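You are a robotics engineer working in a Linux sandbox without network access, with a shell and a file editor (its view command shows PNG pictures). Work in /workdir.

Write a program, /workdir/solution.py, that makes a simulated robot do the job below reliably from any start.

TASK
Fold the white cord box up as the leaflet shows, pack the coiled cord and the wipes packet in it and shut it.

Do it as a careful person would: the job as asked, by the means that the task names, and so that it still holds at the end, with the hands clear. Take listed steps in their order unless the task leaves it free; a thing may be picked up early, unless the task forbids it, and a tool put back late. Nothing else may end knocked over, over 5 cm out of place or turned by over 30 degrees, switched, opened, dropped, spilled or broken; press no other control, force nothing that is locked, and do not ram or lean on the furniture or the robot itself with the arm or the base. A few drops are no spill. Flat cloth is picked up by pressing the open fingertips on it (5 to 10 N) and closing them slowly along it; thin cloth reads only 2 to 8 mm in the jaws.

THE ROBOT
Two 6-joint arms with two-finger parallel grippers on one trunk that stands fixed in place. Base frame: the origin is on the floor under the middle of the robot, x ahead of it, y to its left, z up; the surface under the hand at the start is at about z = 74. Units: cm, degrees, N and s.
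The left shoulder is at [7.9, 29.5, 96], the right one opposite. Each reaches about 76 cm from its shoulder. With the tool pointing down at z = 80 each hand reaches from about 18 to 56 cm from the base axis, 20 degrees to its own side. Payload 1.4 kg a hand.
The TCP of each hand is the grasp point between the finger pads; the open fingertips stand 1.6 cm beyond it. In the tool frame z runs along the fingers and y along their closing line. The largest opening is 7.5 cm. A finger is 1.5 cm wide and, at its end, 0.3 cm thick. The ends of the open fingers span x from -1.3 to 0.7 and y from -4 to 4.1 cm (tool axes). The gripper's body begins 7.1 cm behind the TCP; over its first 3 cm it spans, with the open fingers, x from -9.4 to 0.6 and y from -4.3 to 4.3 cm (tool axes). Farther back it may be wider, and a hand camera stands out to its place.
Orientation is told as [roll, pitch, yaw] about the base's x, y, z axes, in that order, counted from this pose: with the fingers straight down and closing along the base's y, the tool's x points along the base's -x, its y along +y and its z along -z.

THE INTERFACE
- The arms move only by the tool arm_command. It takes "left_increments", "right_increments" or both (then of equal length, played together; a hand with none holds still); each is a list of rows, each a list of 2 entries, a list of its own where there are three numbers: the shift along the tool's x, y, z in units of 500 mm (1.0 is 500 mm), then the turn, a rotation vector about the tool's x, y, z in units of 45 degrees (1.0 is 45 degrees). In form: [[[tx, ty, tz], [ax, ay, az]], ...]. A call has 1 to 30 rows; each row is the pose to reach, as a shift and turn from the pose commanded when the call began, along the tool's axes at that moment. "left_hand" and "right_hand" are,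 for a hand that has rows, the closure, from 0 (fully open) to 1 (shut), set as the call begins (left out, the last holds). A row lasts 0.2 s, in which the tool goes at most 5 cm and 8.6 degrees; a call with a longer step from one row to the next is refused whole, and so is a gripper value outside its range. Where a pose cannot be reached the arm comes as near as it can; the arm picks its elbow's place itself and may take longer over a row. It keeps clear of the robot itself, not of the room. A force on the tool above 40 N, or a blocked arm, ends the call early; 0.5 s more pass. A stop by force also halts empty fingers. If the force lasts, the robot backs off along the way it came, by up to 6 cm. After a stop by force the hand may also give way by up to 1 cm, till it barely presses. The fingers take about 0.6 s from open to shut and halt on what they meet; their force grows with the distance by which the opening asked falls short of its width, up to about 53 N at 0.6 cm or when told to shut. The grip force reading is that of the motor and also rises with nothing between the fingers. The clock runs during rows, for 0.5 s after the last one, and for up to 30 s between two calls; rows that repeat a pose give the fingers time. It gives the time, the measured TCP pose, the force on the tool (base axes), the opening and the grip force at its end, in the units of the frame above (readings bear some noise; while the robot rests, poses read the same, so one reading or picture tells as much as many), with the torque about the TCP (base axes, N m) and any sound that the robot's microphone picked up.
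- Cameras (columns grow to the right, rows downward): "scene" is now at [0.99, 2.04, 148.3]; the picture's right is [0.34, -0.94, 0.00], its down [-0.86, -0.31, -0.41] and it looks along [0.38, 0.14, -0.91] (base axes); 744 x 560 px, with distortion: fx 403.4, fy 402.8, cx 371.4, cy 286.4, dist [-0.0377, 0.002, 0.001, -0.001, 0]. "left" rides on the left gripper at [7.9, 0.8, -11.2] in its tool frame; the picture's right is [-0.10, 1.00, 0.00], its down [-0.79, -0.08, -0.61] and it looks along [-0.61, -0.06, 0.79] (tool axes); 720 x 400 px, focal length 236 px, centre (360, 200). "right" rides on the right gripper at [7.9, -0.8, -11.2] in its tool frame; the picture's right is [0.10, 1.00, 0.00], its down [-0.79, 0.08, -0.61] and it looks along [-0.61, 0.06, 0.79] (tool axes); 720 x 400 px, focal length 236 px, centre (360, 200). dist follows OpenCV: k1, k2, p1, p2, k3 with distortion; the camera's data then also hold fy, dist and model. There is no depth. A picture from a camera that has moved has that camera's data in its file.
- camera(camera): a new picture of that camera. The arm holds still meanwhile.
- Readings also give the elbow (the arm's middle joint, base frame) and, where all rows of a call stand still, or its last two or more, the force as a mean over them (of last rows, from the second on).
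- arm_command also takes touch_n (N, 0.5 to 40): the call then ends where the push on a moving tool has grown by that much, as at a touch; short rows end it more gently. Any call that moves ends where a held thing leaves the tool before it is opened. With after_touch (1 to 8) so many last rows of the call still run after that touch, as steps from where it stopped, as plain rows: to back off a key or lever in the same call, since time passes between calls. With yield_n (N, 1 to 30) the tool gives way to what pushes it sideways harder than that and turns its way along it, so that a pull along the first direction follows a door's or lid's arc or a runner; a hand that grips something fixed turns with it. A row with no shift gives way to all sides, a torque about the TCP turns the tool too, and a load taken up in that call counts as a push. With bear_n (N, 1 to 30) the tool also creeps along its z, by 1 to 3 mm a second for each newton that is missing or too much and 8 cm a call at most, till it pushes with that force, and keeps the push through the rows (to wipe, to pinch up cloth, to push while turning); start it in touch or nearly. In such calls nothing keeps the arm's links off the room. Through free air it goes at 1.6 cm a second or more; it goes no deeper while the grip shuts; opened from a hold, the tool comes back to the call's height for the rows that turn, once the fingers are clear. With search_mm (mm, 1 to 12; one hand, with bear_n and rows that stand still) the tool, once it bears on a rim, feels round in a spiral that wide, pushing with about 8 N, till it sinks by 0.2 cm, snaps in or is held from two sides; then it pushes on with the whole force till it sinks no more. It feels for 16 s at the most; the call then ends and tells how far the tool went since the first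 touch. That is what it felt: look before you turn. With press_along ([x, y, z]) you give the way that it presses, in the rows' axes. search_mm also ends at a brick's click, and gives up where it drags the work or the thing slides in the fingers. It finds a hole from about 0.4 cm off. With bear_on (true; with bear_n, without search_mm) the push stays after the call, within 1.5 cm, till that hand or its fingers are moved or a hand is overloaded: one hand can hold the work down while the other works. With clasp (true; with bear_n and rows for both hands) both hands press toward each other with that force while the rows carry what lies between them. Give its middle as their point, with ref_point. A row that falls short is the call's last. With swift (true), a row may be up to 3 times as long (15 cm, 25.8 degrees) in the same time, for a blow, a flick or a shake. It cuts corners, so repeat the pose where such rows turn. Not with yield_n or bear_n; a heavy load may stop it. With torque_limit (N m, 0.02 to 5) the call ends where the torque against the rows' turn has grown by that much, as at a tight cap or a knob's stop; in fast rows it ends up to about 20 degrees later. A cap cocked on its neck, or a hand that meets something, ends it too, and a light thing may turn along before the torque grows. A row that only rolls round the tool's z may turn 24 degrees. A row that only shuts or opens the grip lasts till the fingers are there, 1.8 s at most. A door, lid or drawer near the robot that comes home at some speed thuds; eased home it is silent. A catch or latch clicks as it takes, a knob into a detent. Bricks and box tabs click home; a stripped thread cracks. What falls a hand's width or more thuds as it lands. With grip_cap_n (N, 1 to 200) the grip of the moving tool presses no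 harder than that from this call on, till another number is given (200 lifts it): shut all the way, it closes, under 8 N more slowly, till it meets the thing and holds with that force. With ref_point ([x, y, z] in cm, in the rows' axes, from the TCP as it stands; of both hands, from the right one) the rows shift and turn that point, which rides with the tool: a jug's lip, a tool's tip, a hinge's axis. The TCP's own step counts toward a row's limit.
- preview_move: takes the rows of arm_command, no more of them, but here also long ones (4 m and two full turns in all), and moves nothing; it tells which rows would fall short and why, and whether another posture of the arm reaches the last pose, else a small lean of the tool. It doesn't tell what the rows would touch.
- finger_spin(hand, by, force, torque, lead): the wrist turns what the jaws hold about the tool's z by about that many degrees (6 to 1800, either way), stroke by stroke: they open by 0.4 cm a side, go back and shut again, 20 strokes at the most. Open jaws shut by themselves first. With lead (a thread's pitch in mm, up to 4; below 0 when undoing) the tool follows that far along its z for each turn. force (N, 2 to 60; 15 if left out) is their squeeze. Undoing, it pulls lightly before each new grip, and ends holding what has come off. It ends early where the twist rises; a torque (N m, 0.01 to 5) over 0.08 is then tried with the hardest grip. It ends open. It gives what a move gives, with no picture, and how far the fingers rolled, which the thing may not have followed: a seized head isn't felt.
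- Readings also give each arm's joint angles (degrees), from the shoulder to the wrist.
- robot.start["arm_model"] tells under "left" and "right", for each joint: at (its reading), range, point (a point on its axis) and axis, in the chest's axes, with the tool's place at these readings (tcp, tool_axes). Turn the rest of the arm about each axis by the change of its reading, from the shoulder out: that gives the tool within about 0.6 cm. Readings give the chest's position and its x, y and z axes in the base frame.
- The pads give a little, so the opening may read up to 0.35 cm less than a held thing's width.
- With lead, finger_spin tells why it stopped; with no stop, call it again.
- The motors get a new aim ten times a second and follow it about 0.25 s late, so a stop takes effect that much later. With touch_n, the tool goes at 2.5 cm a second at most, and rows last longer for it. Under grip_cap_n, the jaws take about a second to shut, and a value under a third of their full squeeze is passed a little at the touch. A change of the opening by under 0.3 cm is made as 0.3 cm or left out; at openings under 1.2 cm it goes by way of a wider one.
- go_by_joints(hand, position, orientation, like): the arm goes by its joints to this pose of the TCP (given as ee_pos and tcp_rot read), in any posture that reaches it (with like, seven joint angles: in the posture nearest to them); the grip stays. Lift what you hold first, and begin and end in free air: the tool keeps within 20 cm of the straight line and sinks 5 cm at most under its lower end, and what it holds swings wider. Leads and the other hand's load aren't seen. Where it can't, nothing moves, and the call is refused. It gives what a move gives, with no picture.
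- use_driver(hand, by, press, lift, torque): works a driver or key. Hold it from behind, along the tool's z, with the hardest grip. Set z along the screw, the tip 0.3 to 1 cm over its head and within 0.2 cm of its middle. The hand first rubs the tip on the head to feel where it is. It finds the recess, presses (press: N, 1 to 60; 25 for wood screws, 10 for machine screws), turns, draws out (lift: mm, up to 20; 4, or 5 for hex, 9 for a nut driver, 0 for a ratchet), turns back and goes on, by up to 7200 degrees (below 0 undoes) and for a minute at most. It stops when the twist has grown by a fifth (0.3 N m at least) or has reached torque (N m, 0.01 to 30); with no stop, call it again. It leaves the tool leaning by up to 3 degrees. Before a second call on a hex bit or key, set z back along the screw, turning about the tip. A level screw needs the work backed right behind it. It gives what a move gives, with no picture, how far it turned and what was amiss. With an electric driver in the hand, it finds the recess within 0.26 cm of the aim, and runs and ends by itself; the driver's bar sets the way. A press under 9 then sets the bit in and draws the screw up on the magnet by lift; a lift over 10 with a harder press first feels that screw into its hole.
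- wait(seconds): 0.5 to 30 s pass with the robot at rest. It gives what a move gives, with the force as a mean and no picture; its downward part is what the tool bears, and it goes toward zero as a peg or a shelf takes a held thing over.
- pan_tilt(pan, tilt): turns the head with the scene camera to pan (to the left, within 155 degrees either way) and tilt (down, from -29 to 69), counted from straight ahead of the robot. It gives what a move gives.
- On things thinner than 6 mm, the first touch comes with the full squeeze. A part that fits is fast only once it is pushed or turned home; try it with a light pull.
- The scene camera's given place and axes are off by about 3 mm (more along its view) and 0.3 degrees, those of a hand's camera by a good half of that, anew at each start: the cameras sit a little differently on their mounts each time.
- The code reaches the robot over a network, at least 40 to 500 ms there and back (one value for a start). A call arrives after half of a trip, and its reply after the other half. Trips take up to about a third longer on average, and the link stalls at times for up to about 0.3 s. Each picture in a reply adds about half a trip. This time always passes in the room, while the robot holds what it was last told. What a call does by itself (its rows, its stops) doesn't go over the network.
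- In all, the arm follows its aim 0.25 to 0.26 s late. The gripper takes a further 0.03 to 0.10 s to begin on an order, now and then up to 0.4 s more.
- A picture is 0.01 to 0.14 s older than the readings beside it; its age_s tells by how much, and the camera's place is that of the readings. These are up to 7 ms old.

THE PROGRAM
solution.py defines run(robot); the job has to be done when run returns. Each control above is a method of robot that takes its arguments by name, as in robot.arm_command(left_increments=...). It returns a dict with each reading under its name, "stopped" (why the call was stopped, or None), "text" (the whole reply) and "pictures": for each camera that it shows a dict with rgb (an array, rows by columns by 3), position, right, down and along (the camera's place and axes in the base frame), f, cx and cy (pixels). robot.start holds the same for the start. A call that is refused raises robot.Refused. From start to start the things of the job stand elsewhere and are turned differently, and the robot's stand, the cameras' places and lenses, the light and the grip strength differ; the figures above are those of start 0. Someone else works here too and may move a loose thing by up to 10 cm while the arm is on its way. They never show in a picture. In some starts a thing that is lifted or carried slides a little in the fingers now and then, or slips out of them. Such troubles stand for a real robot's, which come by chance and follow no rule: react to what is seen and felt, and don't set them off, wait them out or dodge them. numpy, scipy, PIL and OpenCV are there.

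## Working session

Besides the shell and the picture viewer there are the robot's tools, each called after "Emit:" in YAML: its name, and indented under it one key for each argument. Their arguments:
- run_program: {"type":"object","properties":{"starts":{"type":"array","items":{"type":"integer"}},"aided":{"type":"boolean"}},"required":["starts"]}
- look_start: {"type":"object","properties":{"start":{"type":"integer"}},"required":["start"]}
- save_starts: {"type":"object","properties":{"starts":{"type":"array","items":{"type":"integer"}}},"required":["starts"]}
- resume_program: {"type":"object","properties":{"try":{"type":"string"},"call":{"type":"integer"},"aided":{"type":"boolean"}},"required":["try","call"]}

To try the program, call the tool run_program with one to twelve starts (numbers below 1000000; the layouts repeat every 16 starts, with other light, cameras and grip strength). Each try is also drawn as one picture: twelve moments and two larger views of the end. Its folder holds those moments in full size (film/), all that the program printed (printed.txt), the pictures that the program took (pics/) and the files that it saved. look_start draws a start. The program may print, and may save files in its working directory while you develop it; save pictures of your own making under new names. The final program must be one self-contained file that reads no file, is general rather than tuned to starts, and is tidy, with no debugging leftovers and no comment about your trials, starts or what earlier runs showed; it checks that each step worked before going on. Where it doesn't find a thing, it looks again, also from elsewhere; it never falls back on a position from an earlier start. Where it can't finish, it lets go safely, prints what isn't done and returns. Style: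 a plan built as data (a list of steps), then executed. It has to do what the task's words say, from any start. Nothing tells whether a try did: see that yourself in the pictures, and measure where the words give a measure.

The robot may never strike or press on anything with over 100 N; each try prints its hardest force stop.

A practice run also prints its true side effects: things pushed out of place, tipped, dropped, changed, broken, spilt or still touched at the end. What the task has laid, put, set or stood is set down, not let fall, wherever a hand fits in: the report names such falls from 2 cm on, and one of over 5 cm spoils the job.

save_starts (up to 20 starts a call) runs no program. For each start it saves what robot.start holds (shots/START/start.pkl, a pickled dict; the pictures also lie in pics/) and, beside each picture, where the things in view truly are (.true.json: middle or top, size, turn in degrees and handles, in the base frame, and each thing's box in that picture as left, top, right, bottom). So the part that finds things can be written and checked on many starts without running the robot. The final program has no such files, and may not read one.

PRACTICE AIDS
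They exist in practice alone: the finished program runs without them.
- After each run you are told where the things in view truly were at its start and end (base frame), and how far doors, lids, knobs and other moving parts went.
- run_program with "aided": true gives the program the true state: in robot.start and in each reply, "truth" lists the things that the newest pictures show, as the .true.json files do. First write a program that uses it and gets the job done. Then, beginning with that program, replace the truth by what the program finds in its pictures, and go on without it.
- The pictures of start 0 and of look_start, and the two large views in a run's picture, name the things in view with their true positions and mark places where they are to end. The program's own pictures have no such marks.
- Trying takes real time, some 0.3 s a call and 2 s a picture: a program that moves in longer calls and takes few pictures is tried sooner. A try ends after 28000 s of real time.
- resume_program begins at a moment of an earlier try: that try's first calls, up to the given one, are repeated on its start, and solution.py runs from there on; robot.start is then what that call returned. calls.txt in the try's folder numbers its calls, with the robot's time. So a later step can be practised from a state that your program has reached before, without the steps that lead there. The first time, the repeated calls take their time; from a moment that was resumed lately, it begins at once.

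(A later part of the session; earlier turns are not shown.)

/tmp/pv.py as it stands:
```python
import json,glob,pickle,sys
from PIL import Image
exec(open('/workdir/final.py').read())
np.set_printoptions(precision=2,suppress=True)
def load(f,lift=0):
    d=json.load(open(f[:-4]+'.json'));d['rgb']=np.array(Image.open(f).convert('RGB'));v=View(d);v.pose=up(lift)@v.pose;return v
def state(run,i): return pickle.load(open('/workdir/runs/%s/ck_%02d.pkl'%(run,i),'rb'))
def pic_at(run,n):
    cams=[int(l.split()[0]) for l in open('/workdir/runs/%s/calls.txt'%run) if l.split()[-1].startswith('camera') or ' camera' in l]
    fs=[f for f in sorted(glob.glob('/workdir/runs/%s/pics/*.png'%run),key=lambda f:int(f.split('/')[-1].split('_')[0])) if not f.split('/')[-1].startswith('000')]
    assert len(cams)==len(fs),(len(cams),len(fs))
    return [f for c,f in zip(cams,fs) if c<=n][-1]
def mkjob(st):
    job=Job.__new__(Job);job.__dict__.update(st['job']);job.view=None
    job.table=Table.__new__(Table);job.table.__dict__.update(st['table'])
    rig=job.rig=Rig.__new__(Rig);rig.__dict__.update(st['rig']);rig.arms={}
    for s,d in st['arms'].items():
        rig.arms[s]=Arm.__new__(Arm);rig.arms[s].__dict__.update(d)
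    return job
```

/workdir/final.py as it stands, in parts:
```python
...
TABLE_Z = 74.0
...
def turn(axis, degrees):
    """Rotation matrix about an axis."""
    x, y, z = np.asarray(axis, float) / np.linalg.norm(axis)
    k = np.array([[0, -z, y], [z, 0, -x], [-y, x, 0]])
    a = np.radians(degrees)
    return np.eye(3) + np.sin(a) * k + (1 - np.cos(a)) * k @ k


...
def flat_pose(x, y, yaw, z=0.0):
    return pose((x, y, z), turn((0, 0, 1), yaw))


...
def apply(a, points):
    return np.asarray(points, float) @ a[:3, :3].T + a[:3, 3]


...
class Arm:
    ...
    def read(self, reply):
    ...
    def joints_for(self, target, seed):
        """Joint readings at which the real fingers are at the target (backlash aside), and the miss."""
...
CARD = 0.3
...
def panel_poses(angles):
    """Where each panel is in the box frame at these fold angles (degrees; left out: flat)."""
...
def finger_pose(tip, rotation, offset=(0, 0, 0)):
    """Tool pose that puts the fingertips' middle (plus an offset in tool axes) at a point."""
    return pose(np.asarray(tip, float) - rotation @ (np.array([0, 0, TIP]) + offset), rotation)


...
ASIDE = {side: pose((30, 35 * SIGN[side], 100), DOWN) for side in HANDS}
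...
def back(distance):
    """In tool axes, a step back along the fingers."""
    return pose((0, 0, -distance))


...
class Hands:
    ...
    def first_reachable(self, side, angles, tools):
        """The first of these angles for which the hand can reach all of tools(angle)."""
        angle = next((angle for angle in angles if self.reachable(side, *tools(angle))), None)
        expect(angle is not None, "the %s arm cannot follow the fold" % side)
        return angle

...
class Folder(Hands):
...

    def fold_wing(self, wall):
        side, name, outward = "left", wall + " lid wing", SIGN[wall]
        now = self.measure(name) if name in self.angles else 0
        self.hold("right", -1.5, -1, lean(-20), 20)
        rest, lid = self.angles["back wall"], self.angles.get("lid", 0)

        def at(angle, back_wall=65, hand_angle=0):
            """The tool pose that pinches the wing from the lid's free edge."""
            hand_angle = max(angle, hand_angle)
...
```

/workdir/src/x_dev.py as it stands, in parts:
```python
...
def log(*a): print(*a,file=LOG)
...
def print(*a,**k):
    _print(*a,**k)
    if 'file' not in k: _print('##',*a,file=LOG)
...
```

```bash
cd /workdir; cat > /tmp/wing2.py <<'E'
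exec(open('/tmp/pv.py').read())
jobs=[mkjob(state('073_start%d'%s,13)) for s in (17,21,25)]
def ev(self,box,name,outward,rest=45,B=65,berth=3):
    side='left';self.rig.berth=berth;now=0
    def at(angle, back_wall=B, hand_angle=0):
        hand_angle = max(angle, hand_angle)
        axes, panel = (box @ panel_poses({"back wall": back_wall, name: a})[name] for a in (hand_angle, angle))
        radial, upward = outward * axes[:3, 1], axes[:3, 0]
        rotation = np.c_[-radial, np.cross(upward, radial), -upward] @ turn((0, 1, 0), np.interp(hand_angle, (100, 160), (0, 12)))
        return finger_pose(apply(panel, (18.6, outward * 10.4, CARD / 2)), rotation)
    a=self.rig.arms[side];a.aim=a.joints_for(ASIDE['left'],a.q)[0]
    try:
        first = self.first_reachable(side, now + np.arange(0, 70, 3), lambda a: (at(now, rest, a) @ back(7), at(now, rest, a), at(a, rest)))
        q0=a.joints_for(at(0,rest,first),a.aim)[0]
        a.aim=a.joints_for(at(120),a.joints_for(at(60),a.aim)[0])[0]
        last = self.first_reachable(side, range(168, 120, -3), lambda a: [at(a)])
        q1=a.joints_for(at(last),a.aim)[0]
    except Failure: return '-'
    return '%d/%d'%(first,last)+(' %s %s'%(q0.round().astype(int),q1.round().astype(int)) if self is jobs[0] else '')
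print(jobs[0].rig.arms['left'].limits.round())
for x,y,h in ((38,-7,98),(38,-6,90),(38,-6,82),(38,-6,74),(41,-6,90),(41,-6,98),(41,-6,82),(44,-6,90),(44,-6,98),(41,-10,90),(41,-2,90),(41,-2,82),(41,2,82),(41,2,74),(44,-2,82)):
    box=flat_pose(x,y,h,TABLE_Z)
    print(x,y,h,'R',*[ev(j,box,'right lid wing',-1) for j in jobs],'  L',*[ev(j,box,'left lid wing',1) for j in jobs])
E
python3 /tmp/wing2.py
```

```text
[[-148.  173.]
 [ -88.  118.]
 [   2.  175.]
 [ -88.   88.]
 [   2.  178.]
 [-118.  118.]]
38 -7 98 R 0/162 [ 9 41 95 27 46 23] [  38   17  115   23   82 -113] 0/165 0/165   L 63/168 [ 40  -8 156  -6  61 -60] [ 32  26 102  45  64  26] 69/168 -
38 -6 90 R 0/153 [ 9 51 76 43 44 12] [  35   22  106   31   78 -115] 0/153 0/153   L 45/168 [ 29  -6 153   5  50 -98] [29 31 95 52 63 13] 45/168 42/168
38 -6 82 R 30/141 [ 13  61  53  60  44 -24] [  33   30   92   42   73 -113] 42/144 0/144   L 63/168 [ 22   4 140  21  45 -99] [28 36 86 60 64  3] 63/168 63/168
38 -6 74 R - - -   L - - -
41 -6 90 R 0/150 [ 9 58 62 50 44 12] [  32   28   97   36   76 -115] 0/150 0/153   L 48/168 [ 25   1 146   8  49 -99] [27 36 86 57 63 11] 45/168 45/168
41 -6 98 R 0/159 [ 7 47 84 33 46 20] [  34   21  108   27   81 -114] 0/159 0/162   L 27/168 [  34   -6  157   -7   57 -101] [28 31 95 49 64 22] 27/168 24/168
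41 -6 82 R - - 69/141   L 66/168 [ 19  10 133  25  44 -99] [26 43 75 65 64  1] 63/168 63/168
44 -6 90 R 51/147 [ 11  62  50  56  45 -36] [  30   34   86   41   75 -114] 60/147 27/150   L 51/168 [ 23   7 139  12  48 -99] [25 43 75 62 63  9] 48/168 48/168
44 -6 98 R 0/156 [ 7 53 71 40 46 20] [  32   27   99   31   80 -113] 0/159 0/159   L 30/168 [  30    0  151   -4   55 -102] [26 36 86 54 64 19] 30/168 27/168
41 -10 90 R 0/153 [13 59 60 46 45 18] [  37   31   92   35   78 -113] 0/156 0/156   L 36/168 [  33    3  146    0   52 -101] [32 40 80 57 63 16] 36/168 33/168
41 -2 90 R 0/144 [ 4 59 61 55 44  5] [  27   26   98   39   74 -114] 0/144 0/147   L 63/168 [ 16   0 144  18  46 -95] [22 34 91 58 64  5] 60/168 60/168
41 -2 82 R - - 69/138   L - - -
41 2 82 R - - -   L - - -
41 2 74 R - - -   L - - -
44 -2 82 R - - -   L - - -
```

```bash
cd /workdir; f() { sed 's/ t0//g; s/ C(.*//; s/fold_wing/fw/; s/Ls89 //; s/Rs89 //; s/Lf90 //; s/Rf90 //; s/F[0-9]* T8. I9. //g; s/p(0 0 0) //g' | cut -c1-170; }; awk '/==== step 12/,/==== end 13/' runs/073_start16/log.txt | f | head -56; echo; awk '/==== step 12/,/==== end 12/' runs/073_start20/log.txt | f | head -75
```

```text
==== step 12 raise the back wall and the lid call 399 t 1295
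400 LOC 34.0 -1.4 y88.4 Ls88 Lf87 Rf86 Lb88 Rb77 || T80 | 33.3 -1.8 74.2 y0.0
401 slide_box:1437>take_wall>approach:977  r(-0.3 6.4 7.9) e(-0.3 0.4 -0.1) w4.02 | Lb91 Rb80 | 33.3 -1.8 74.2 y88.6
402 LOC 34.0 -1.4 y88.4 Ls88 Rs90 Lf88 Rf86 Lb88 Rb77 || Lb91 Rb80 | 33.3 -1.8 74.2 y88.6
403 arrange:1395>slide_box>take_wall:1000  r(-0.6 6.5 1.8) e(-0.6 0.5 -0.2) w4.02 | Lb91 Rb80 | 33.3 -1.8 74.2 y88.6
404 arrange:1395>slide_box>take_wall:1001  r(0.4 5.7 2.0) e(0.4 -0.3 0.0) w4.02 | Lb91 Rb80 | 33.3 -1.8 74.2 y88.6
405 arrange:1395>slide_box>take_wall:1001  r(-0.1 5.9 1.9) e(-0.1 -0.0 -0.1) w4.02 | Lb91 Rb80 | 33.3 -1.8 74.2 y88.6
406 arrange:1395>slide_box>take_wall:1002  r(-0.2 5.9 2.0) e(-0.2 -0.0 -0.0) w0.90 | Lb91 Rb80 F90 T80 I100 | 33.3 -2.0 74.2 y88.6
407 arrange:1395>slide_box>take_wall:1002  r(-0.2 5.9 2.0) e(-0.2 -0.0 -0.0) w0.90 | Lb91 Rb80 F90 T80 I100 | 33.3 -2.0 74.2 y88.6
408 arrange:1395>slide_box:1438  r(5.1 11.3 2.2) e(-0.0 -0.0 -0.2) w0.90 | Lb91 Rb80 F90 T80 I100 | 37.5 -7.4 74.4 y97.6
409 arrange:1395>slide_box:1439  r(5.0 11.4 1.9) e(-0.1 0.1 -0.1) w0.90 | Lb91 Rb80 F90 T80 I100 | 37.3 -7.6 74.2 y98.0
410 arrange:1395>slide_box:1440  r(5.1 11.3 1.8) e(0.0 0.0 -0.2) w3.51 | Lb91 Rb80 | 37.3 -7.6 74.2 y98.0
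411 aside:971>rise>retreat:946  r(0.4 5.8 8.1) e(0.4 -0.1 0.1) w3.51 | Lb91 Rb80 | 37.3 -7.6 74.2 y98.0
412 arrange:1396>aside:973  r(-11.2 26.5 24.4) e(0.6 -0.1 0.1) w3.51 | | 37.3 -7.6 74.2 y98.0
413 LOC 38.0 -7.2 y98.0 Ls88 Rs90 Lf88 Rf86 Lb88 Rb75 || | 37.3 -7.6 74.2 y97.4
414 raise_lid:1182  l(-0.4 29.4 2.0) e(-0.4 0.4 -0.5) w0.00 | Lb91 Rb80 | 37.3 -7.6 74.2 y98.1
415 raise_lid:1184>take_wall>approach:977  r(-0.2 5.9 7.9) e(-0.2 -0.0 -0.1) w4.02 | Lb91 Rb80 | 37.3 -7.6 74.2 y98.1
416 LOC 38.0 -7.2 y98.0 Ls87 Rs90 Lf88 Rf86 Lb88 Rb76 B-1 D1 || Lb91 Rb80 | 37.3 -7.6 74.2 y98.1
417 raise_lid:1184>take_wall:1000  r(-0.6 5.9 1.9) e(-0.6 -0.0 -0.1) w4.02 | Lb91 Rb80 | 37.3 -7.6 74.2 y98.0
418 raise_lid:1184>take_wall:1001  r(0.2 6.0 1.6) e(0.2 0.1 -0.4) w4.02 | Lb91 Rb80 | 37.3 -7.6 74.2 y98.0
419 raise_lid:1184>take_wall:1001  r(-0.1 5.9 2.0) e(-0.1 -0.1 -0.0) w4.02 | Lb91 Rb80 | 37.3 -7.6 74.2 y98.0
420 raise_lid:1184>take_wall:1002  r(0.1 5.8 2.2) e(0.1 -0.2 0.2) w0.90 | Lb91 Rb80 F90 T81 I100 | 37.3 -7.7 74.2 y98.4
421 raise_lid:1184>take_wall:1002  r(0.1 5.8 2.2) e(0.1 -0.2 0.2) w0.90 | Lb91 Rb80 F90 T81 I100 | 37.3 -7.6 74.2 y98.4
422 raise_lid:1186  r(0.1 6.2 2.2) e(0.1 -0.1 0.1) w0.90 | Lb91 Rb80 F90 T81 I100 | 37.2 -7.7 75.2 y98.1 t9
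423 raise_lid:1187  l(-0.3 24.0 1.1) e(-0.3 -0.0 0.1) w0.00 | Lb91 F90 T81 I100 | 37.2 -7.7 75.2 y98.4 t10
424 raise_lid:1188  r(0.1 6.0 2.1) e(0.1 -0.1 0.1) w0.90 | Lb91 F90 T81 I100 D4 | 37.3 -7.7 74.5 y98.2 t3
425 raise_lid:1189  r(0.1 6.1 2.0) e(0.1 0.1 -0.0) w3.51 | Lb91 D3 | 37.3 -7.8 74.7 y98.2 t5
426 hold_at_once:992>rise>retreat:946  r(0.7 5.9 8.0) e(0.7 -0.1 0.0) w3.51 | Rb80 D3 | 37.3 -7.8 74.7 y98.2 t5
427 raise_lid:1190>hold_at_once:993  r(-2.2 -0.7 1.8) e(-0.7 0.3 -0.2) w0.00 | Lb91 Rb80 B2 D3 | 37.3 -7.8 74.7 y98.3 t5
428 raise_lid:1190>hold_at_once:994  r(-1.8 -0.6 -0.2) e(-0.3 0.4 -0.5) p(0 0 -20) w0.00 | Lb91 Rb80 B6 D6 | 37.2 -8.0 74.1 y98.2
429 LOC 38.0 -7.6 y98.2 Ls88 Rs90 Lf88 Rf86 Lb88 Rb76 B6 D6 || Lb91 Rb80 B6 D6 | 37.2 -8.0 74.1 y98.2
430 raise_lid:1195  l(0.0 10.3 17.3) e(0.0 5.8 -0.3) p(-0 -1 -0) w0.00 | Lb91 Rb86 B51 D36 P4 | 37.2 -8.0 74.1 y98.2
431 raise_lid:1195  l(-0.0 4.2 17.7) e(-0.0 -0.2 0.0) p(-0 -1 -0) w0.00 | Lb91 Rb88 B70 D36 P3 | 37.2 -8.0 74.1 y98.2
433 raise_lid:1197  l(-0.2 20.4 10.4) e(-0.2 0.0 -0.3) w0.00 | Lb91 Rb88 B37 D17 | 37.2 -8.0 74.1 y98.2
434 raise_lid:1198  l(0.5 25.8 12.0) e(0.5 -0.2 0.0) w0.00 | Lb91 Rb88 B37 D17 | 37.2 -8.0 74.1 y98.2
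435 rise:951>retreat>ease:939  r(-1.6 -1.3 0.1) e(-0.2 0.2 -0.2) w0.00 | Lb91 Rb88 B37 D17 | 37.2 -8.0 74.1 y98.2
436 aside:971>rise>retreat:946  r(-0.7 -1.6 7.8) e(0.6 -0.2 -0.2) w0.00 | Lb91 Rb88 B37 D17 | 37.2 -8.0 74.1 y98.2
437 raise_lid:1199>confirm>aside:973  l(-2.0 43.4 24.6) e(-0.2 0.0 0.3) w0.00 r(-11.1 25.9 24.4) e(0.7 -0.1 0.0) w0.00 | D17 | 37.2 -8.0 74.1 y98.2
438 LOC 37.8 -7.6 y98.3 Lf88 Rf82 Lb88 Rb73 B35 D18 || D17 | 37.2 -8.0 74.1 y98.3
==== end 12 True D17 | 37.2 -8.0 74.1 y98.3
==== step 13 fold the lid's right wing call 438 t 1419
439 LOC 37.9 -7.7 y98.2 Lf88 Rf83 Lb87 Rb73 B34 D20 || D17 | 37.2 -8.0 74.1 y98.3
440 fw:1204>hold>approach:977  r(-2.1 -0.6 7.6) e(-0.6 0.4 -0.4) w0.00 | Lb91 Rb88 B37 D17 | 37.2 -8.0 74.1 y98.2
441 LOC 37.9 -7.7 y98.2 Ls88 Lf88 Rf83 Lb87 Rb78 B34 D20 || Rs89 Lb91 Rb88 B37 D17 | 37.2 -8.0 74.1 y98.2
442 fw:1204>hold>hold_at_once:993  r(-2.3 -0.8 1.8) e(-0.8 0.2 -0.2) w0.00 | Lb91 Rb88 B37 D17 | 37.2 -8.0 74.1 y98.2
443 fw:1204>hold>hold_at_once:994  r(-2.1 -0.6 -0.3) e(-0.6 0.4 -0.6) p(0 0 -20) w0.00 | Lb91 Rb88 B37 D17 | 37.2 -8.0 74.1 y98.2
444 LOC 37.9 -7.7 y98.2 Ls88 Lf88 Rf83 Lb87 Rb78 B33 D20 || Rs89 Lb91 Rb88 B37 D17 | 37.2 -8.0 74.1 y98.2
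445 fw:1216  l(10.5 19.1 14.3) e(0.1 0.3 -0.3) w6.47 | Lb91 Rb88 B37 | 37.2 -8.0 74.1 y98.2
446 fw:1218  l(10.3 17.1 12.2) e(-0.1 0.0 0.0) w6.47 | Lb91 Rb88 B37 | 37.2 -8.0 74.1 y98.2
447 fw:1218  l(10.2 16.0 10.6) e(-0.2 0.1 0.0) w6.47 | Lb91 Rb88 B37 | 37.2 -8.0 74.1 y98.2
448 fw:1218  l(10.2 14.7 9.0) e(-0.2 0.0 0.1) w6.47 | Lb91 Rb88 B37 D17 | 37.2 -8.0 74.1 y98.2
449 fw:1220  l(10.4 14.7 8.9) e(0.0 -0.0 -0.0) w0.20 | Lb91 Rb88 B37 D17 | 37.2 -8.0 74.1 y98.2
450 fw:1221  l(10.4 14.7 8.9) e(0.0 -0.0 -0.0) w0.20 | Lb91 Rb88 B37 D17 | 37.2 -8.0 74.1 y98.2
451 fw:1224  l(8.3 7.0 12.0) e(1.6 0.3 -0.2) w0.23 | Lb91 Rb88 B60 D25 Rw89 | 37.2 -8.0 74.1 y98.5
## Could not fold the lid's right wing: a move was cut short: left hand out of reach, approached as far as the arm can: row 26 (row 26: the arm would meet the other arm; 
453 let_go:1571  l(8.2 7.3 12.0) e(-0.0 0.2 0.0) w3.71 | Lb91 Rb88 B58 D23 Rw64 | 37.2 -8.0 74.1 y98.5

==== step 12 raise the back wall and the lid call 405 t 1337
406 LOC 33.1 -1.0 y87.8 Rs88 Lf86 Rf85 Lb89 Rb76 || F90 T80 | 32.8 -1.6 74.2 y87.2
407 slide_box:1437>take_wall>approach:977  r(-0.2 6.2 7.8) e(-0.2 0.3 -0.2) w4.00 | Lb91 Rb78 | 32.8 -1.6 74.2 y87.6
408 LOC 33.1 -1.0 y87.8 Lf86 Rf85 Lb89 Rb76 || Ls89 Rs89 Lb91 Rb78 | 32.8 -1.6 74.2 y87.6
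409 arrange:1395>slide_box>take_wall:1000  r(-0.6 6.2 2.1) e(-0.6 0.3 0.1) w4.00 | Lb91 Rb78 | 32.8 -1.6 74.2 y87.6
410 arrange:1395>slide_box>take_wall:1001  r(0.4 5.9 2.0) e(0.4 -0.1 -0.0) w4.00 | Lb91 Rb78 | 32.8 -1.6 74.2 y87.6
411 arrange:1395>slide_box>take_wall:1001  r(-0.0 5.9 2.0) e(-0.0 -0.0 -0.0) w4.00 | Lb91 Rb78 | 32.8 -1.6 74.2 y87.6
412 arrange:1395>slide_box>take_wall:1002  r(-0.3 6.1 2.0) e(-0.3 0.1 -0.0) w0.90 | Lb91 Rb78 F90 T81 I100 | 32.7 -1.8 74.2 y87.9
413 arrange:1395>slide_box>take_wall:1002  r(-0.3 6.1 2.0) e(-0.3 0.1 -0.0) w0.90 | Lb91 Rb78 F90 T81 I100 | 32.7 -1.8 74.2 y87.9
414 arrange:1395>slide_box:1438  r(6.0 11.8 2.2) e(-0.1 0.1 -0.1) w0.90 | Lb91 Rb78 F90 T81 I100 | 37.7 -7.6 74.4 y97.3
415 arrange:1395>slide_box:1439  r(6.0 11.8 2.0) e(-0.1 0.2 -0.0) w0.90 | Lb91 Rb78 F90 T81 I100 | 37.5 -7.8 74.2 y97.8
416 arrange:1395>slide_box:1440  r(6.4 11.7 1.9) e(0.3 0.0 -0.1) w3.51 | Lb91 Rb78 | 37.5 -7.8 74.2 y97.8
417 aside:971>rise>retreat:946  r(0.6 6.0 8.2) e(0.6 0.0 0.2) w3.51 | Lb91 Rb78 | 37.5 -7.8 74.2 y97.8
418 arrange:1396>aside:973  r(-11.6 26.6 24.5) e(0.2 -0.0 0.1) w3.51 | | 37.5 -7.8 74.2 y97.7
419 LOC 38.1 -7.2 y98.3 Ls88 Lf86 Rf85 Lb89 Rb76 || | 37.5 -7.8 74.2 y97.7
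420 raise_lid:1182  l(-0.5 29.4 2.1) e(-0.5 0.4 -0.4) w0.00 | Lb91 Rb78 | 37.5 -7.8 74.2 y97.8
421 raise_lid:1184>take_wall>approach:977  r(-0.6 6.0 7.8) e(-0.6 0.0 -0.2) w4.00 | Lb91 Rb78 | 37.5 -7.8 74.2 y97.9
422 LOC 38.1 -7.2 y98.3 Ls88 Rs90 Lf85 Rf85 Lb89 Rb76 B-1 D1 || Lb91 Rb78 | 37.5 -7.8 74.2 y97.9
423 raise_lid:1184>take_wall:1000  r(-0.8 5.8 1.9) e(-0.8 -0.1 -0.1) w4.00 | Lb91 Rb78 | 37.5 -7.8 74.2 y97.8
424 raise_lid:1184>take_wall:1001  r(0.2 5.9 1.9) e(0.2 -0.1 -0.1) w4.00 | Lb91 Rb78 | 37.5 -7.8 74.2 y97.8
425 raise_lid:1184>take_wall:1001  r(-0.0 5.9 2.1) e(-0.0 -0.0 0.1) w4.00 | Lb91 Rb78 | 37.5 -7.8 74.2 y97.8
426 raise_lid:1184>take_wall:1002  r(0.0 6.0 2.2) e(0.0 0.0 0.2) w0.90 | Lb91 Rb78 | 37.5 -7.7 74.2 y98.2
427 raise_lid:1184>take_wall:1002  r(0.1 5.9 2.1) e(0.1 -0.0 0.1) w0.90 | Lb91 Rb78 | 37.6 -7.7 74.2 y98.1
428 raise_lid:1186  r(-0.1 6.6 2.1) e(-0.1 0.3 0.1) w0.90 | Lb91 Rb78 | 37.5 -8.2 75.2 y98.1 t9
429 raise_lid:1187  l(-0.3 24.0 1.0) e(-0.3 0.0 -0.0) w0.00 | Lb91 | 37.5 -8.2 75.2 y97.8 t9
430 raise_lid:1188  r(0.1 6.0 2.0) e(0.1 -0.0 -0.0) w0.90 | Lb91 D3 | 37.6 -7.9 74.5 y98.2 t3
431 raise_lid:1189  r(0.0 6.1 2.0) e(0.0 0.0 -0.1) w3.51 | Lb91 D3 | 37.6 -8.0 74.6 y98.2 t4
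432 hold_at_once:992>rise>retreat:946  r(0.5 6.0 8.0) e(0.5 -0.1 -0.0) w3.51 | Lb91 D3 | 37.6 -8.0 74.6 y98.2 t4
433 raise_lid:1190>hold_at_once:993  r(-2.0 -0.8 1.7) e(-0.5 0.2 -0.3) w0.00 | Lb91 Rb78 B3 D3 | 37.6 -8.1 74.6 y98.5 t4
434 raise_lid:1190>hold_at_once:994  r(-1.8 -0.7 -0.1) e(-0.3 0.3 -0.4) p(0 0 -20) w0.00 | Lb91 Rb78 B6 D5 | 37.6 -8.1 74.1 y98.2
435 LOC 38.1 -7.5 y98.7 Ls88 Lf85 Rf85 Lb88 Rb76 B5 D6 || Rs89 Lb91 Rb78 B6 D5 | 37.6 -8.1 74.1 y98.2 W(52.4 -22.7 74.8 y180)
436 raise_lid:1195  l(0.0 9.9 17.6) e(0.0 5.4 -0.1) p(0 -1 -0) w0.00 | Lb91 Rb80 B4 D22 | 37.6 -8.1 74.1 y98.2
437 raise_lid:1195  l(0.0 3.8 17.8) e(0.0 -0.7 0.1) p(0 -1 -0) w0.00 | Lb91 Rb80 B4 D22 | 37.6 -8.1 74.1 y98.2
439 raise_lid:1197  l(-0.2 20.5 10.3) e(-0.2 0.2 -0.4) w0.00 | Lb91 Rb80 B4 D22 | 37.6 -8.1 74.1 y98.2
440 raise_lid:1198  l(0.7 25.9 11.9) e(0.7 -0.1 -0.1) w0.00 | Lb91 Rb80 B4 D22 | 37.6 -8.1 74.1 y98.2
441 rise:951>retreat>ease:939  r(-1.8 -1.3 0.3) e(-0.3 0.0 -0.0) w0.00 | Lb91 Rb80 B4 D22 | 37.6 -8.1 74.1 y98.4
442 aside:971>rise>retreat:946  r(-1.0 -1.5 7.9) e(0.5 -0.1 -0.1) w0.00 | Lb91 Rb80 B4 D22 | 37.6 -8.1 74.1 y98.4
443 raise_lid:1199>confirm>aside:973  l(-1.7 43.2 24.5) e(-0.1 -0.1 0.2) w0.00 r(-11.8 25.9 24.4) e(0.4 -0.0 0.0) w0.00 | Lb91 D22 | 37.6 -8.1 74.1 y98.2
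444 LOC 38.1 -7.5 y98.8 Ls88 Lf82 Rf82 Lb89 Rb78 B2 D25 || D22 | 37.6 -8.1 74.1 y98.2
## Could not raise the back wall and the lid: the back wall rests at 2 degrees.
445 let_go:1573>aside:973  l(-1.5 43.2 24.2) e(-0.0 -0.1 -0.1) w0.00 r(-12.3 26.0 24.4) e(-0.1 0.0 0.0) w0.00 | D22 | 37.6 -8.1 74.1 y98.2
==== end 12 False D22 | 37.6 -8.1 74.1 y98.2
==== step 12 raise the back wall and the lid call 445 t 1459
446 LOC 38.1 -7.5 y98.7 Ls88 Lf82 Rf82 Lb89 Rb78 B1 D26 || D22 | 37.6 -8.1 74.1 y98.2
447 raise_lid:1182  l(-0.4 29.3 2.0) e(-0.4 0.3 -0.5) w0.00 | Lb91 Rb80 B4 D22 | 37.6 -8.1 74.1 y98.4
448 raise_lid:1184>take_wall>approach:977  r(-0.4 5.9 7.8) e(-0.4 -0.1 -0.2) w4.00 | Lb91 Rb80 D22 | 37.6 -8.1 74.1 y98.2
449 LOC 38.1 -7.5 y98.8 Ls88 Lf82 Rf82 Lb89 Rb78 B2 D25 || Rs89 Lb91 Rb80 D22 | 37.6 -8.1 74.1 y98.2
450 raise_lid:1184>take_wall:1000  r(-0.6 5.9 2.1) e(-0.6 -0.1 0.1) w4.00 | Lb91 Rb80 B4 D22 | 37.6 -8.1 74.1 y98.4
451 raise_lid:1184>take_wall:1001  r(0.1 6.0 1.7) e(0.1 0.0 -0.3) w4.00 | Lb91 Rb80 B4 D22 | 37.6 -8.1 74.1 y98.4
452 raise_lid:1184>take_wall:1001  r(0.1 5.9 2.0) e(0.1 -0.0 0.0) w4.00 | Lb91 Rb80 B4 D22 | 37.6 -8.1 74.1 y98.4
453 raise_lid:1184>take_wall:1002  r(0.1 5.9 2.1) e(0.1 -0.0 0.1) w0.90 | Lb91 Rb80 B4 D22 | 37.6 -8.0 74.2 y98.6
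454 raise_lid:1184>take_wall:1002  r(0.1 5.9 2.1) e(0.1 -0.0 0.1) w0.90 | Lb91 Rb80 B4 D22 | 37.6 -8.0 74.2 y98.5
455 raise_lid:1186  r(0.0 6.6 2.1) e(0.0 0.3 0.0) w0.90 | Lb91 Rb80 B4 D22 | 37.6 -8.5 75.1 y98.5 t9
456 raise_lid:1187  l(-0.4 24.1 1.0) e(-0.4 0.1 -0.0) w0.00 | Lb91 Rb80 D22 | 37.5 -8.5 75.2 y99.0 t9
457 raise_lid:1188  r(0.1 5.9 2.0) e(0.1 -0.1 0.0) w0.90 | Lb91 D22 | 37.7 -8.1 74.5 y98.8 t3
458 raise_lid:1189  r(-0.1 6.1 2.0) e(-0.1 0.0 -0.0) w3.51 | Lb91 D23 | 37.7 -8.2 74.1 y98.5
459 hold_at_once:992>rise>retreat:946  r(0.6 6.0 8.1) e(0.6 -0.1 0.1) w3.51 | Lb91 D23 | 37.7 -8.2 74.1 y98.5
460 raise_lid:1190>hold_at_once:993  r(-2.0 -0.7 1.7) e(-0.5 0.3 -0.3) w0.00 | Lb91 Rb80 B6 D23 | 37.7 -8.2 74.1 y98.6
461 raise_lid:1190>hold_at_once:994  r(-1.7 -0.7 -0.1) e(-0.2 0.3 -0.4) p(0 0 -20) w0.00 | Lb91 Rb80 B6 D23 | 37.6 -8.2 74.1 y98.6
462 LOC 38.2 -7.6 y98.9 Ls88 Lf85 Rf82 Lb89 Rb77 B4 D25 || Rs89 Lb91 Rb80 B6 D23 | 37.6 -8.2 74.1 y98.6 W(52.4 -22.7 74.8 y180)
463 raise_lid:1195  l(0.0 9.8 17.6) e(0.0 5.3 -0.1) p(-0 -1 -0) w0.00 | Lb91 Rb80 B4 D24 | 37.6 -8.2 74.1 y98.6
464 raise_lid:1195  l(0.0 3.8 17.9) e(0.0 -0.7 0.2) p(-0 -1 -0) w0.00 | Lb91 Rb80 B4 D24 | 37.6 -8.2 74.1 y98.6
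466 raise_lid:1197  l(-0.2 20.5 10.3) e(-0.2 0.2 -0.4) w0.00 | Lb91 Rb80 B4 D24 | 37.6 -8.2 74.1 y98.5
467 raise_lid:1198  l(0.3 26.0 11.9) e(0.3 0.0 -0.1) w0.00 | Lb91 Rb80 B4 D24 | 37.6 -8.2 74.1 y98.5
468 rise:951>retreat>ease:939  r(-1.7 -1.0 0.3) e(-0.2 0.1 0.0) w0.00 | Lb91 Rb80 B4 D24 | 37.6 -8.2 74.1 y98.5
469 aside:971>rise>retreat:946  r(-0.9 -1.2 8.0) e(0.6 -0.1 -0.0) w0.00 | Lb91 Rb80 B4 D24 | 37.6 -8.2 74.1 y98.5
470 raise_lid:1199>confirm>aside:973  l(-1.7 43.5 24.5) e(-0.2 0.1 0.2) w0.00 r(-12.2 25.9 24.3) e(0.0 0.1 -0.1) w0.00 | Lb91 D24 | 37.6 -8.2 74.1 y98.7
471 LOC 38.1 -7.7 y99.1 Ls88 Lf84 Rf81 Lb88 Rb77 B3 D25 || | 37.6 -8.2 74.1 y98.7
## Could not raise the back wall and the lid: the back wall rests at 3 degrees.
472 let_go:1573>aside:973  l(-1.2 43.4 24.3) e(0.1 -0.0 -0.1) w0.00 r(-12.4 25.8 24.1) e(-0.1 0.1 -0.2) w0.00 | | 37.6 -8.2 74.1 y98.7
==== end 12 False | 37.6 -8.2 74.1 y98.7
==== step 12 raise the back wall and the lid call 472 t 1545
473 LOC 38.1 -7.6 y99.0 Ls88 Lf85 Rf81 Lb89 Rb78 B2 D26 || | 37.6 -8.2 74.1 y98.7
474 raise_lid:1182  l(-0.5 29.4 2.0) e(-0.5 0.4 -0.5) w0.00 | Lb91 Rb80 T83 B4 D24 | 37.6 -8.2 74.1 y98.3
475 raise_lid:1184>take_wall>approach:977  r(-0.4 6.1 7.8) e(-0.4 0.2 -0.2) w4.00 | Lb91 Rb80 D24 | 37.6 -8.2 74.1 y98.5
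```

```bash
cd /workdir; for s in 16 20 46; do echo "--- $s"; python3 - <<E
import re
last=None
for l in open('runs/073_start$s/log.txt'):
    if l.startswith('==== step'): print(l.strip()[:60])
    t=l.split('||')[-1] if '||' in l else '|'.join(l.split('|')[1:])
    m=re.search(r'Rb(-?\d+)',t)
    if m and (last is None or abs(int(m.group(1))-last)>1):
        last=int(m.group(1));print('   ',l.strip().replace(' t0','').replace('p(0 0 0) ','')[:165])
    if l.startswith('==== step 13'): break
E
done 2>&1 | grep -v "step [0-6] "
```

```text
--- 16
==== step 7 fold in the right back ear call 204 t 644
    218 fold_ear:1078  r(4.1 4.7 2.1) e(0.3 -0.2 -0.0) w0.20 | Ls83 Rs89 Rb115 B-2 D2 | 30.8 -0.7 74.2 y0.0 t1
    219 fold_ear:1078  r(3.8 4.8 2.0) e(-0.0 -0.1 -0.0) w0.20 | Ls83 Rs90 Rb119 B-3 D2 | 30.8 -0.7 74.2 y0.0 t1
    220 fold_ear:1080  r(2.1 7.7 2.3) e(0.2 0.2 0.4) w0.20 | Ls83 Rs87 Rb165 F2 B-9 D6 | 30.8 -0.7 74.4 y0.0 t2
    221 fold_ear:1082  r(5.6 5.0 2.7) e(-0.1 0.6 0.6) w0.20 | Ls82 Rs76 Rb93 | 30.8 -0.7 74.2 y0.0
==== step 8 fold in the left back ear call 227 t 734
==== step 9 fold in the left front ear call 250 t 823
==== step 10 fold in the right front ear call 286 t 954
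==== step 11 roll the front wall over the ears till its tabs
    322 close_front:1172>roll_front_wall>reach_under_front:1107  l(8.4 2.2 3.3) e(0.1 0.2 -0.0) w3.00 | Ls83 Rs81 Lf85 Rf84 Lb91 Rb91 F2 T2 I2 B2 D2 | 33.1 -1.3 74.9 y88
    325 close_front:1172>roll_front_wall>hold_at_once:994  l(-1.9 2.0 -0.1) e(-0.4 0.5 -0.4) p(0 0 -20) w0.00 | Ls83 Rs82 Lf85 Rf84 Lb91 Rb80 F9 T5 I4 | 33.1 -1.0 74.1 y
==== step 12 raise the back wall and the lid call 399 t 1295
    430 raise_lid:1195  l(0.0 10.3 17.3) e(0.0 5.8 -0.3) p(-0 -1 -0) w0.00 | Ls89 Rs89 Lf90 Rf90 Lb91 Rb86 F90 T81 I98 B51 D36 P4 | 37.2 -8.0 74.1 y98.2
    431 raise_lid:1195  l(-0.0 4.2 17.7) e(-0.0 -0.2 0.0) p(-0 -1 -0) w0.00 | Ls89 Rs89 Lf90 Rf90 Lb91 Rb88 F90 T81 I98 B70 D36 P3 | 37.2 -8.0 74.1 y98.2
==== step 13 fold the lid's right wing call 438 t 1419
--- 20
    156 fold_side:1035  r(-0.3 6.0 2.5) e(-0.3 0.1 0.0) p(-0 -3 -4) w0.00 | Rs136 Rf-2 Rb-2 | 32.9 -0.3 74.1 y-1.0
==== step 7 fold in the right back ear call 189 t 606
    202 fold_ear:1078  r(4.3 4.7 2.1) e(0.5 -0.2 0.1) w0.20 | Ls82 Rs89 Rb116 B-4 D3 | 32.4 -1.6 74.3 y3.3 t1
    203 fold_ear:1078  r(4.1 4.8 2.1) e(0.3 -0.1 0.0) w0.20 | Ls82 Rs90 Rb120 F2 B-6 D4 | 32.4 -1.6 74.3 y3.4 t2
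    204 fold_ear:1080  r(2.3 7.3 2.4) e(0.4 0.1 0.5) w0.20 | Ls82 Rs86 Rb162 F2 B-9 D7 | 32.4 -1.6 74.4 y3.4 t2
    205 fold_ear:1082  r(5.9 5.1 2.7) e(0.2 0.7 0.6) w0.20 | Ls82 Rs75 Rb94 | 32.4 -1.6 74.2 y3.1
    206 fold_ear:1083  r(5.6 4.8 2.1) e(-0.1 0.4 -0.0) w2.49 | Ls82 Rs75 Rb90 | 32.4 -1.6 74.2 y3.1
==== step 8 fold in the left back ear call 211 t 706
==== step 9 fold in the left front ear call 235 t 803
==== step 9 fold in the left front ear call 267 t 888
==== step 10 fold in the right front ear call 288 t 977
==== step 11 roll the front wall over the ears till its tabs
    328 close_front:1172>roll_front_wall>hold_at_once:994  l(-2.0 2.2 -0.1) e(-0.5 0.7 -0.4) p(0 0 -20) w0.00 | Ls83 Rs84 Lf85 Rf84 Lb91 Rb79 F8 T5 I4 | 32.6 -1.0 74.1 y
==== step 12 raise the back wall and the lid call 405 t 1337
==== step 12 raise the back wall and the lid call 445 t 1459
==== step 12 raise the back wall and the lid call 472 t 1545
--- 46
    157 fold_side:1035  r(0.3 6.1 2.6) e(0.3 0.1 0.2) p(0 -3 -4) w0.00 | Rs137 Rf-3 Rb-3 | 33.4 0.5 74.1 y-1.4
==== step 7 fold in the right back ear call 190 t 631
    206 fold_ear:1078  r(4.2 5.0 1.8) e(0.4 0.0 -0.3) w0.20 | Ls81 Rs90 Rb115 B-4 D3 | 32.9 -1.1 74.3 y3.3 t1
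    207 fold_ear:1078  r(3.9 5.1 1.8) e(0.1 0.2 -0.2) w0.20 | Ls81 Rs90 Rb120 F2 B-6 D4 | 32.9 -1.1 74.3 y3.3 t2
    208 fold_ear:1080  r(2.3 7.3 2.1) e(0.3 0.3 0.2) w0.20 | Ls81 Rs88 Rb159 F2 B-11 D8 | 32.9 -1.0 74.5 y3.3 t3
    209 fold_ear:1082  r(5.7 5.2 2.4) e(-0.0 0.8 0.3) w0.20 | Ls81 Rs76 Rb94 | 32.8 -1.0 74.2 y3.3
    210 fold_ear:1083  r(5.4 4.8 2.1) e(-0.3 0.5 -0.1) w2.48 | Ls81 Rs76 Rb89 | 32.8 -1.0 74.2 y3.3
==== step 8 fold in the left back ear call 215 t 732
==== step 9 fold in the left front ear call 237 t 824
==== step 10 fold in the right front ear call 273 t 964
==== step 11 roll the front wall over the ears till its tabs
    310 close_front:1172>roll_front_wall>hold_at_once:994  l(-1.9 2.2 -0.3) e(-0.4 0.7 -0.6) p(0 0 -20) w0.00 | Ls82 Rs83 Lf85 Rf83 Lb92 Rb85 F8 T4 I4 | 33.6 0.4 74.1 y8
    323 close_front:1172>roll_front_wall>press:1125  r(-0.2 6.4 7.4) e(-0.2 0.0 -0.2) p(-0 -3 -1) w5.72 | Ls80 Rs81 Lf113 Rf120 Lb92 Rb83 F94 T31 I12 | 33.6 0.4 74.1 y88
    329 close_front:1172>roll_front_wall>press:1125  r(0.0 4.9 5.9) e(0.0 -0.8 0.4) p(0 -3 -2) w5.72 | Ls78 Rs79 Lf120 Rf127 Lb92 Rb81 F95 T58 I12 | 33.6 0.4 74.1 y88.2
==== step 12 raise the back wall and the lid call 389 t 1328
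    420 raise_lid:1195  l(0.0 10.2 17.3) e(0.0 5.8 -0.4) p(-0 -1 -0) w0.00 | Ls89 Rs89 Lf90 Rf90 Lb91 Rb88 F89 T83 I96 B69 D12 P3 | 38.1 -7.0 74.1 y98.2
    421 raise_lid:1195  l(-0.0 4.2 17.7) e(-0.0 -0.2 0.0) p(-0 -1 -0) w0.00 | Ls89 Rs89 Lf90 Rf90 Lb91 Rb90 F89 T83 I96 B89 D11 P3 | 38.1 -7.0 74.1 y98.2
==== step 13 fold the lid's right wing call 428 t 1455
```

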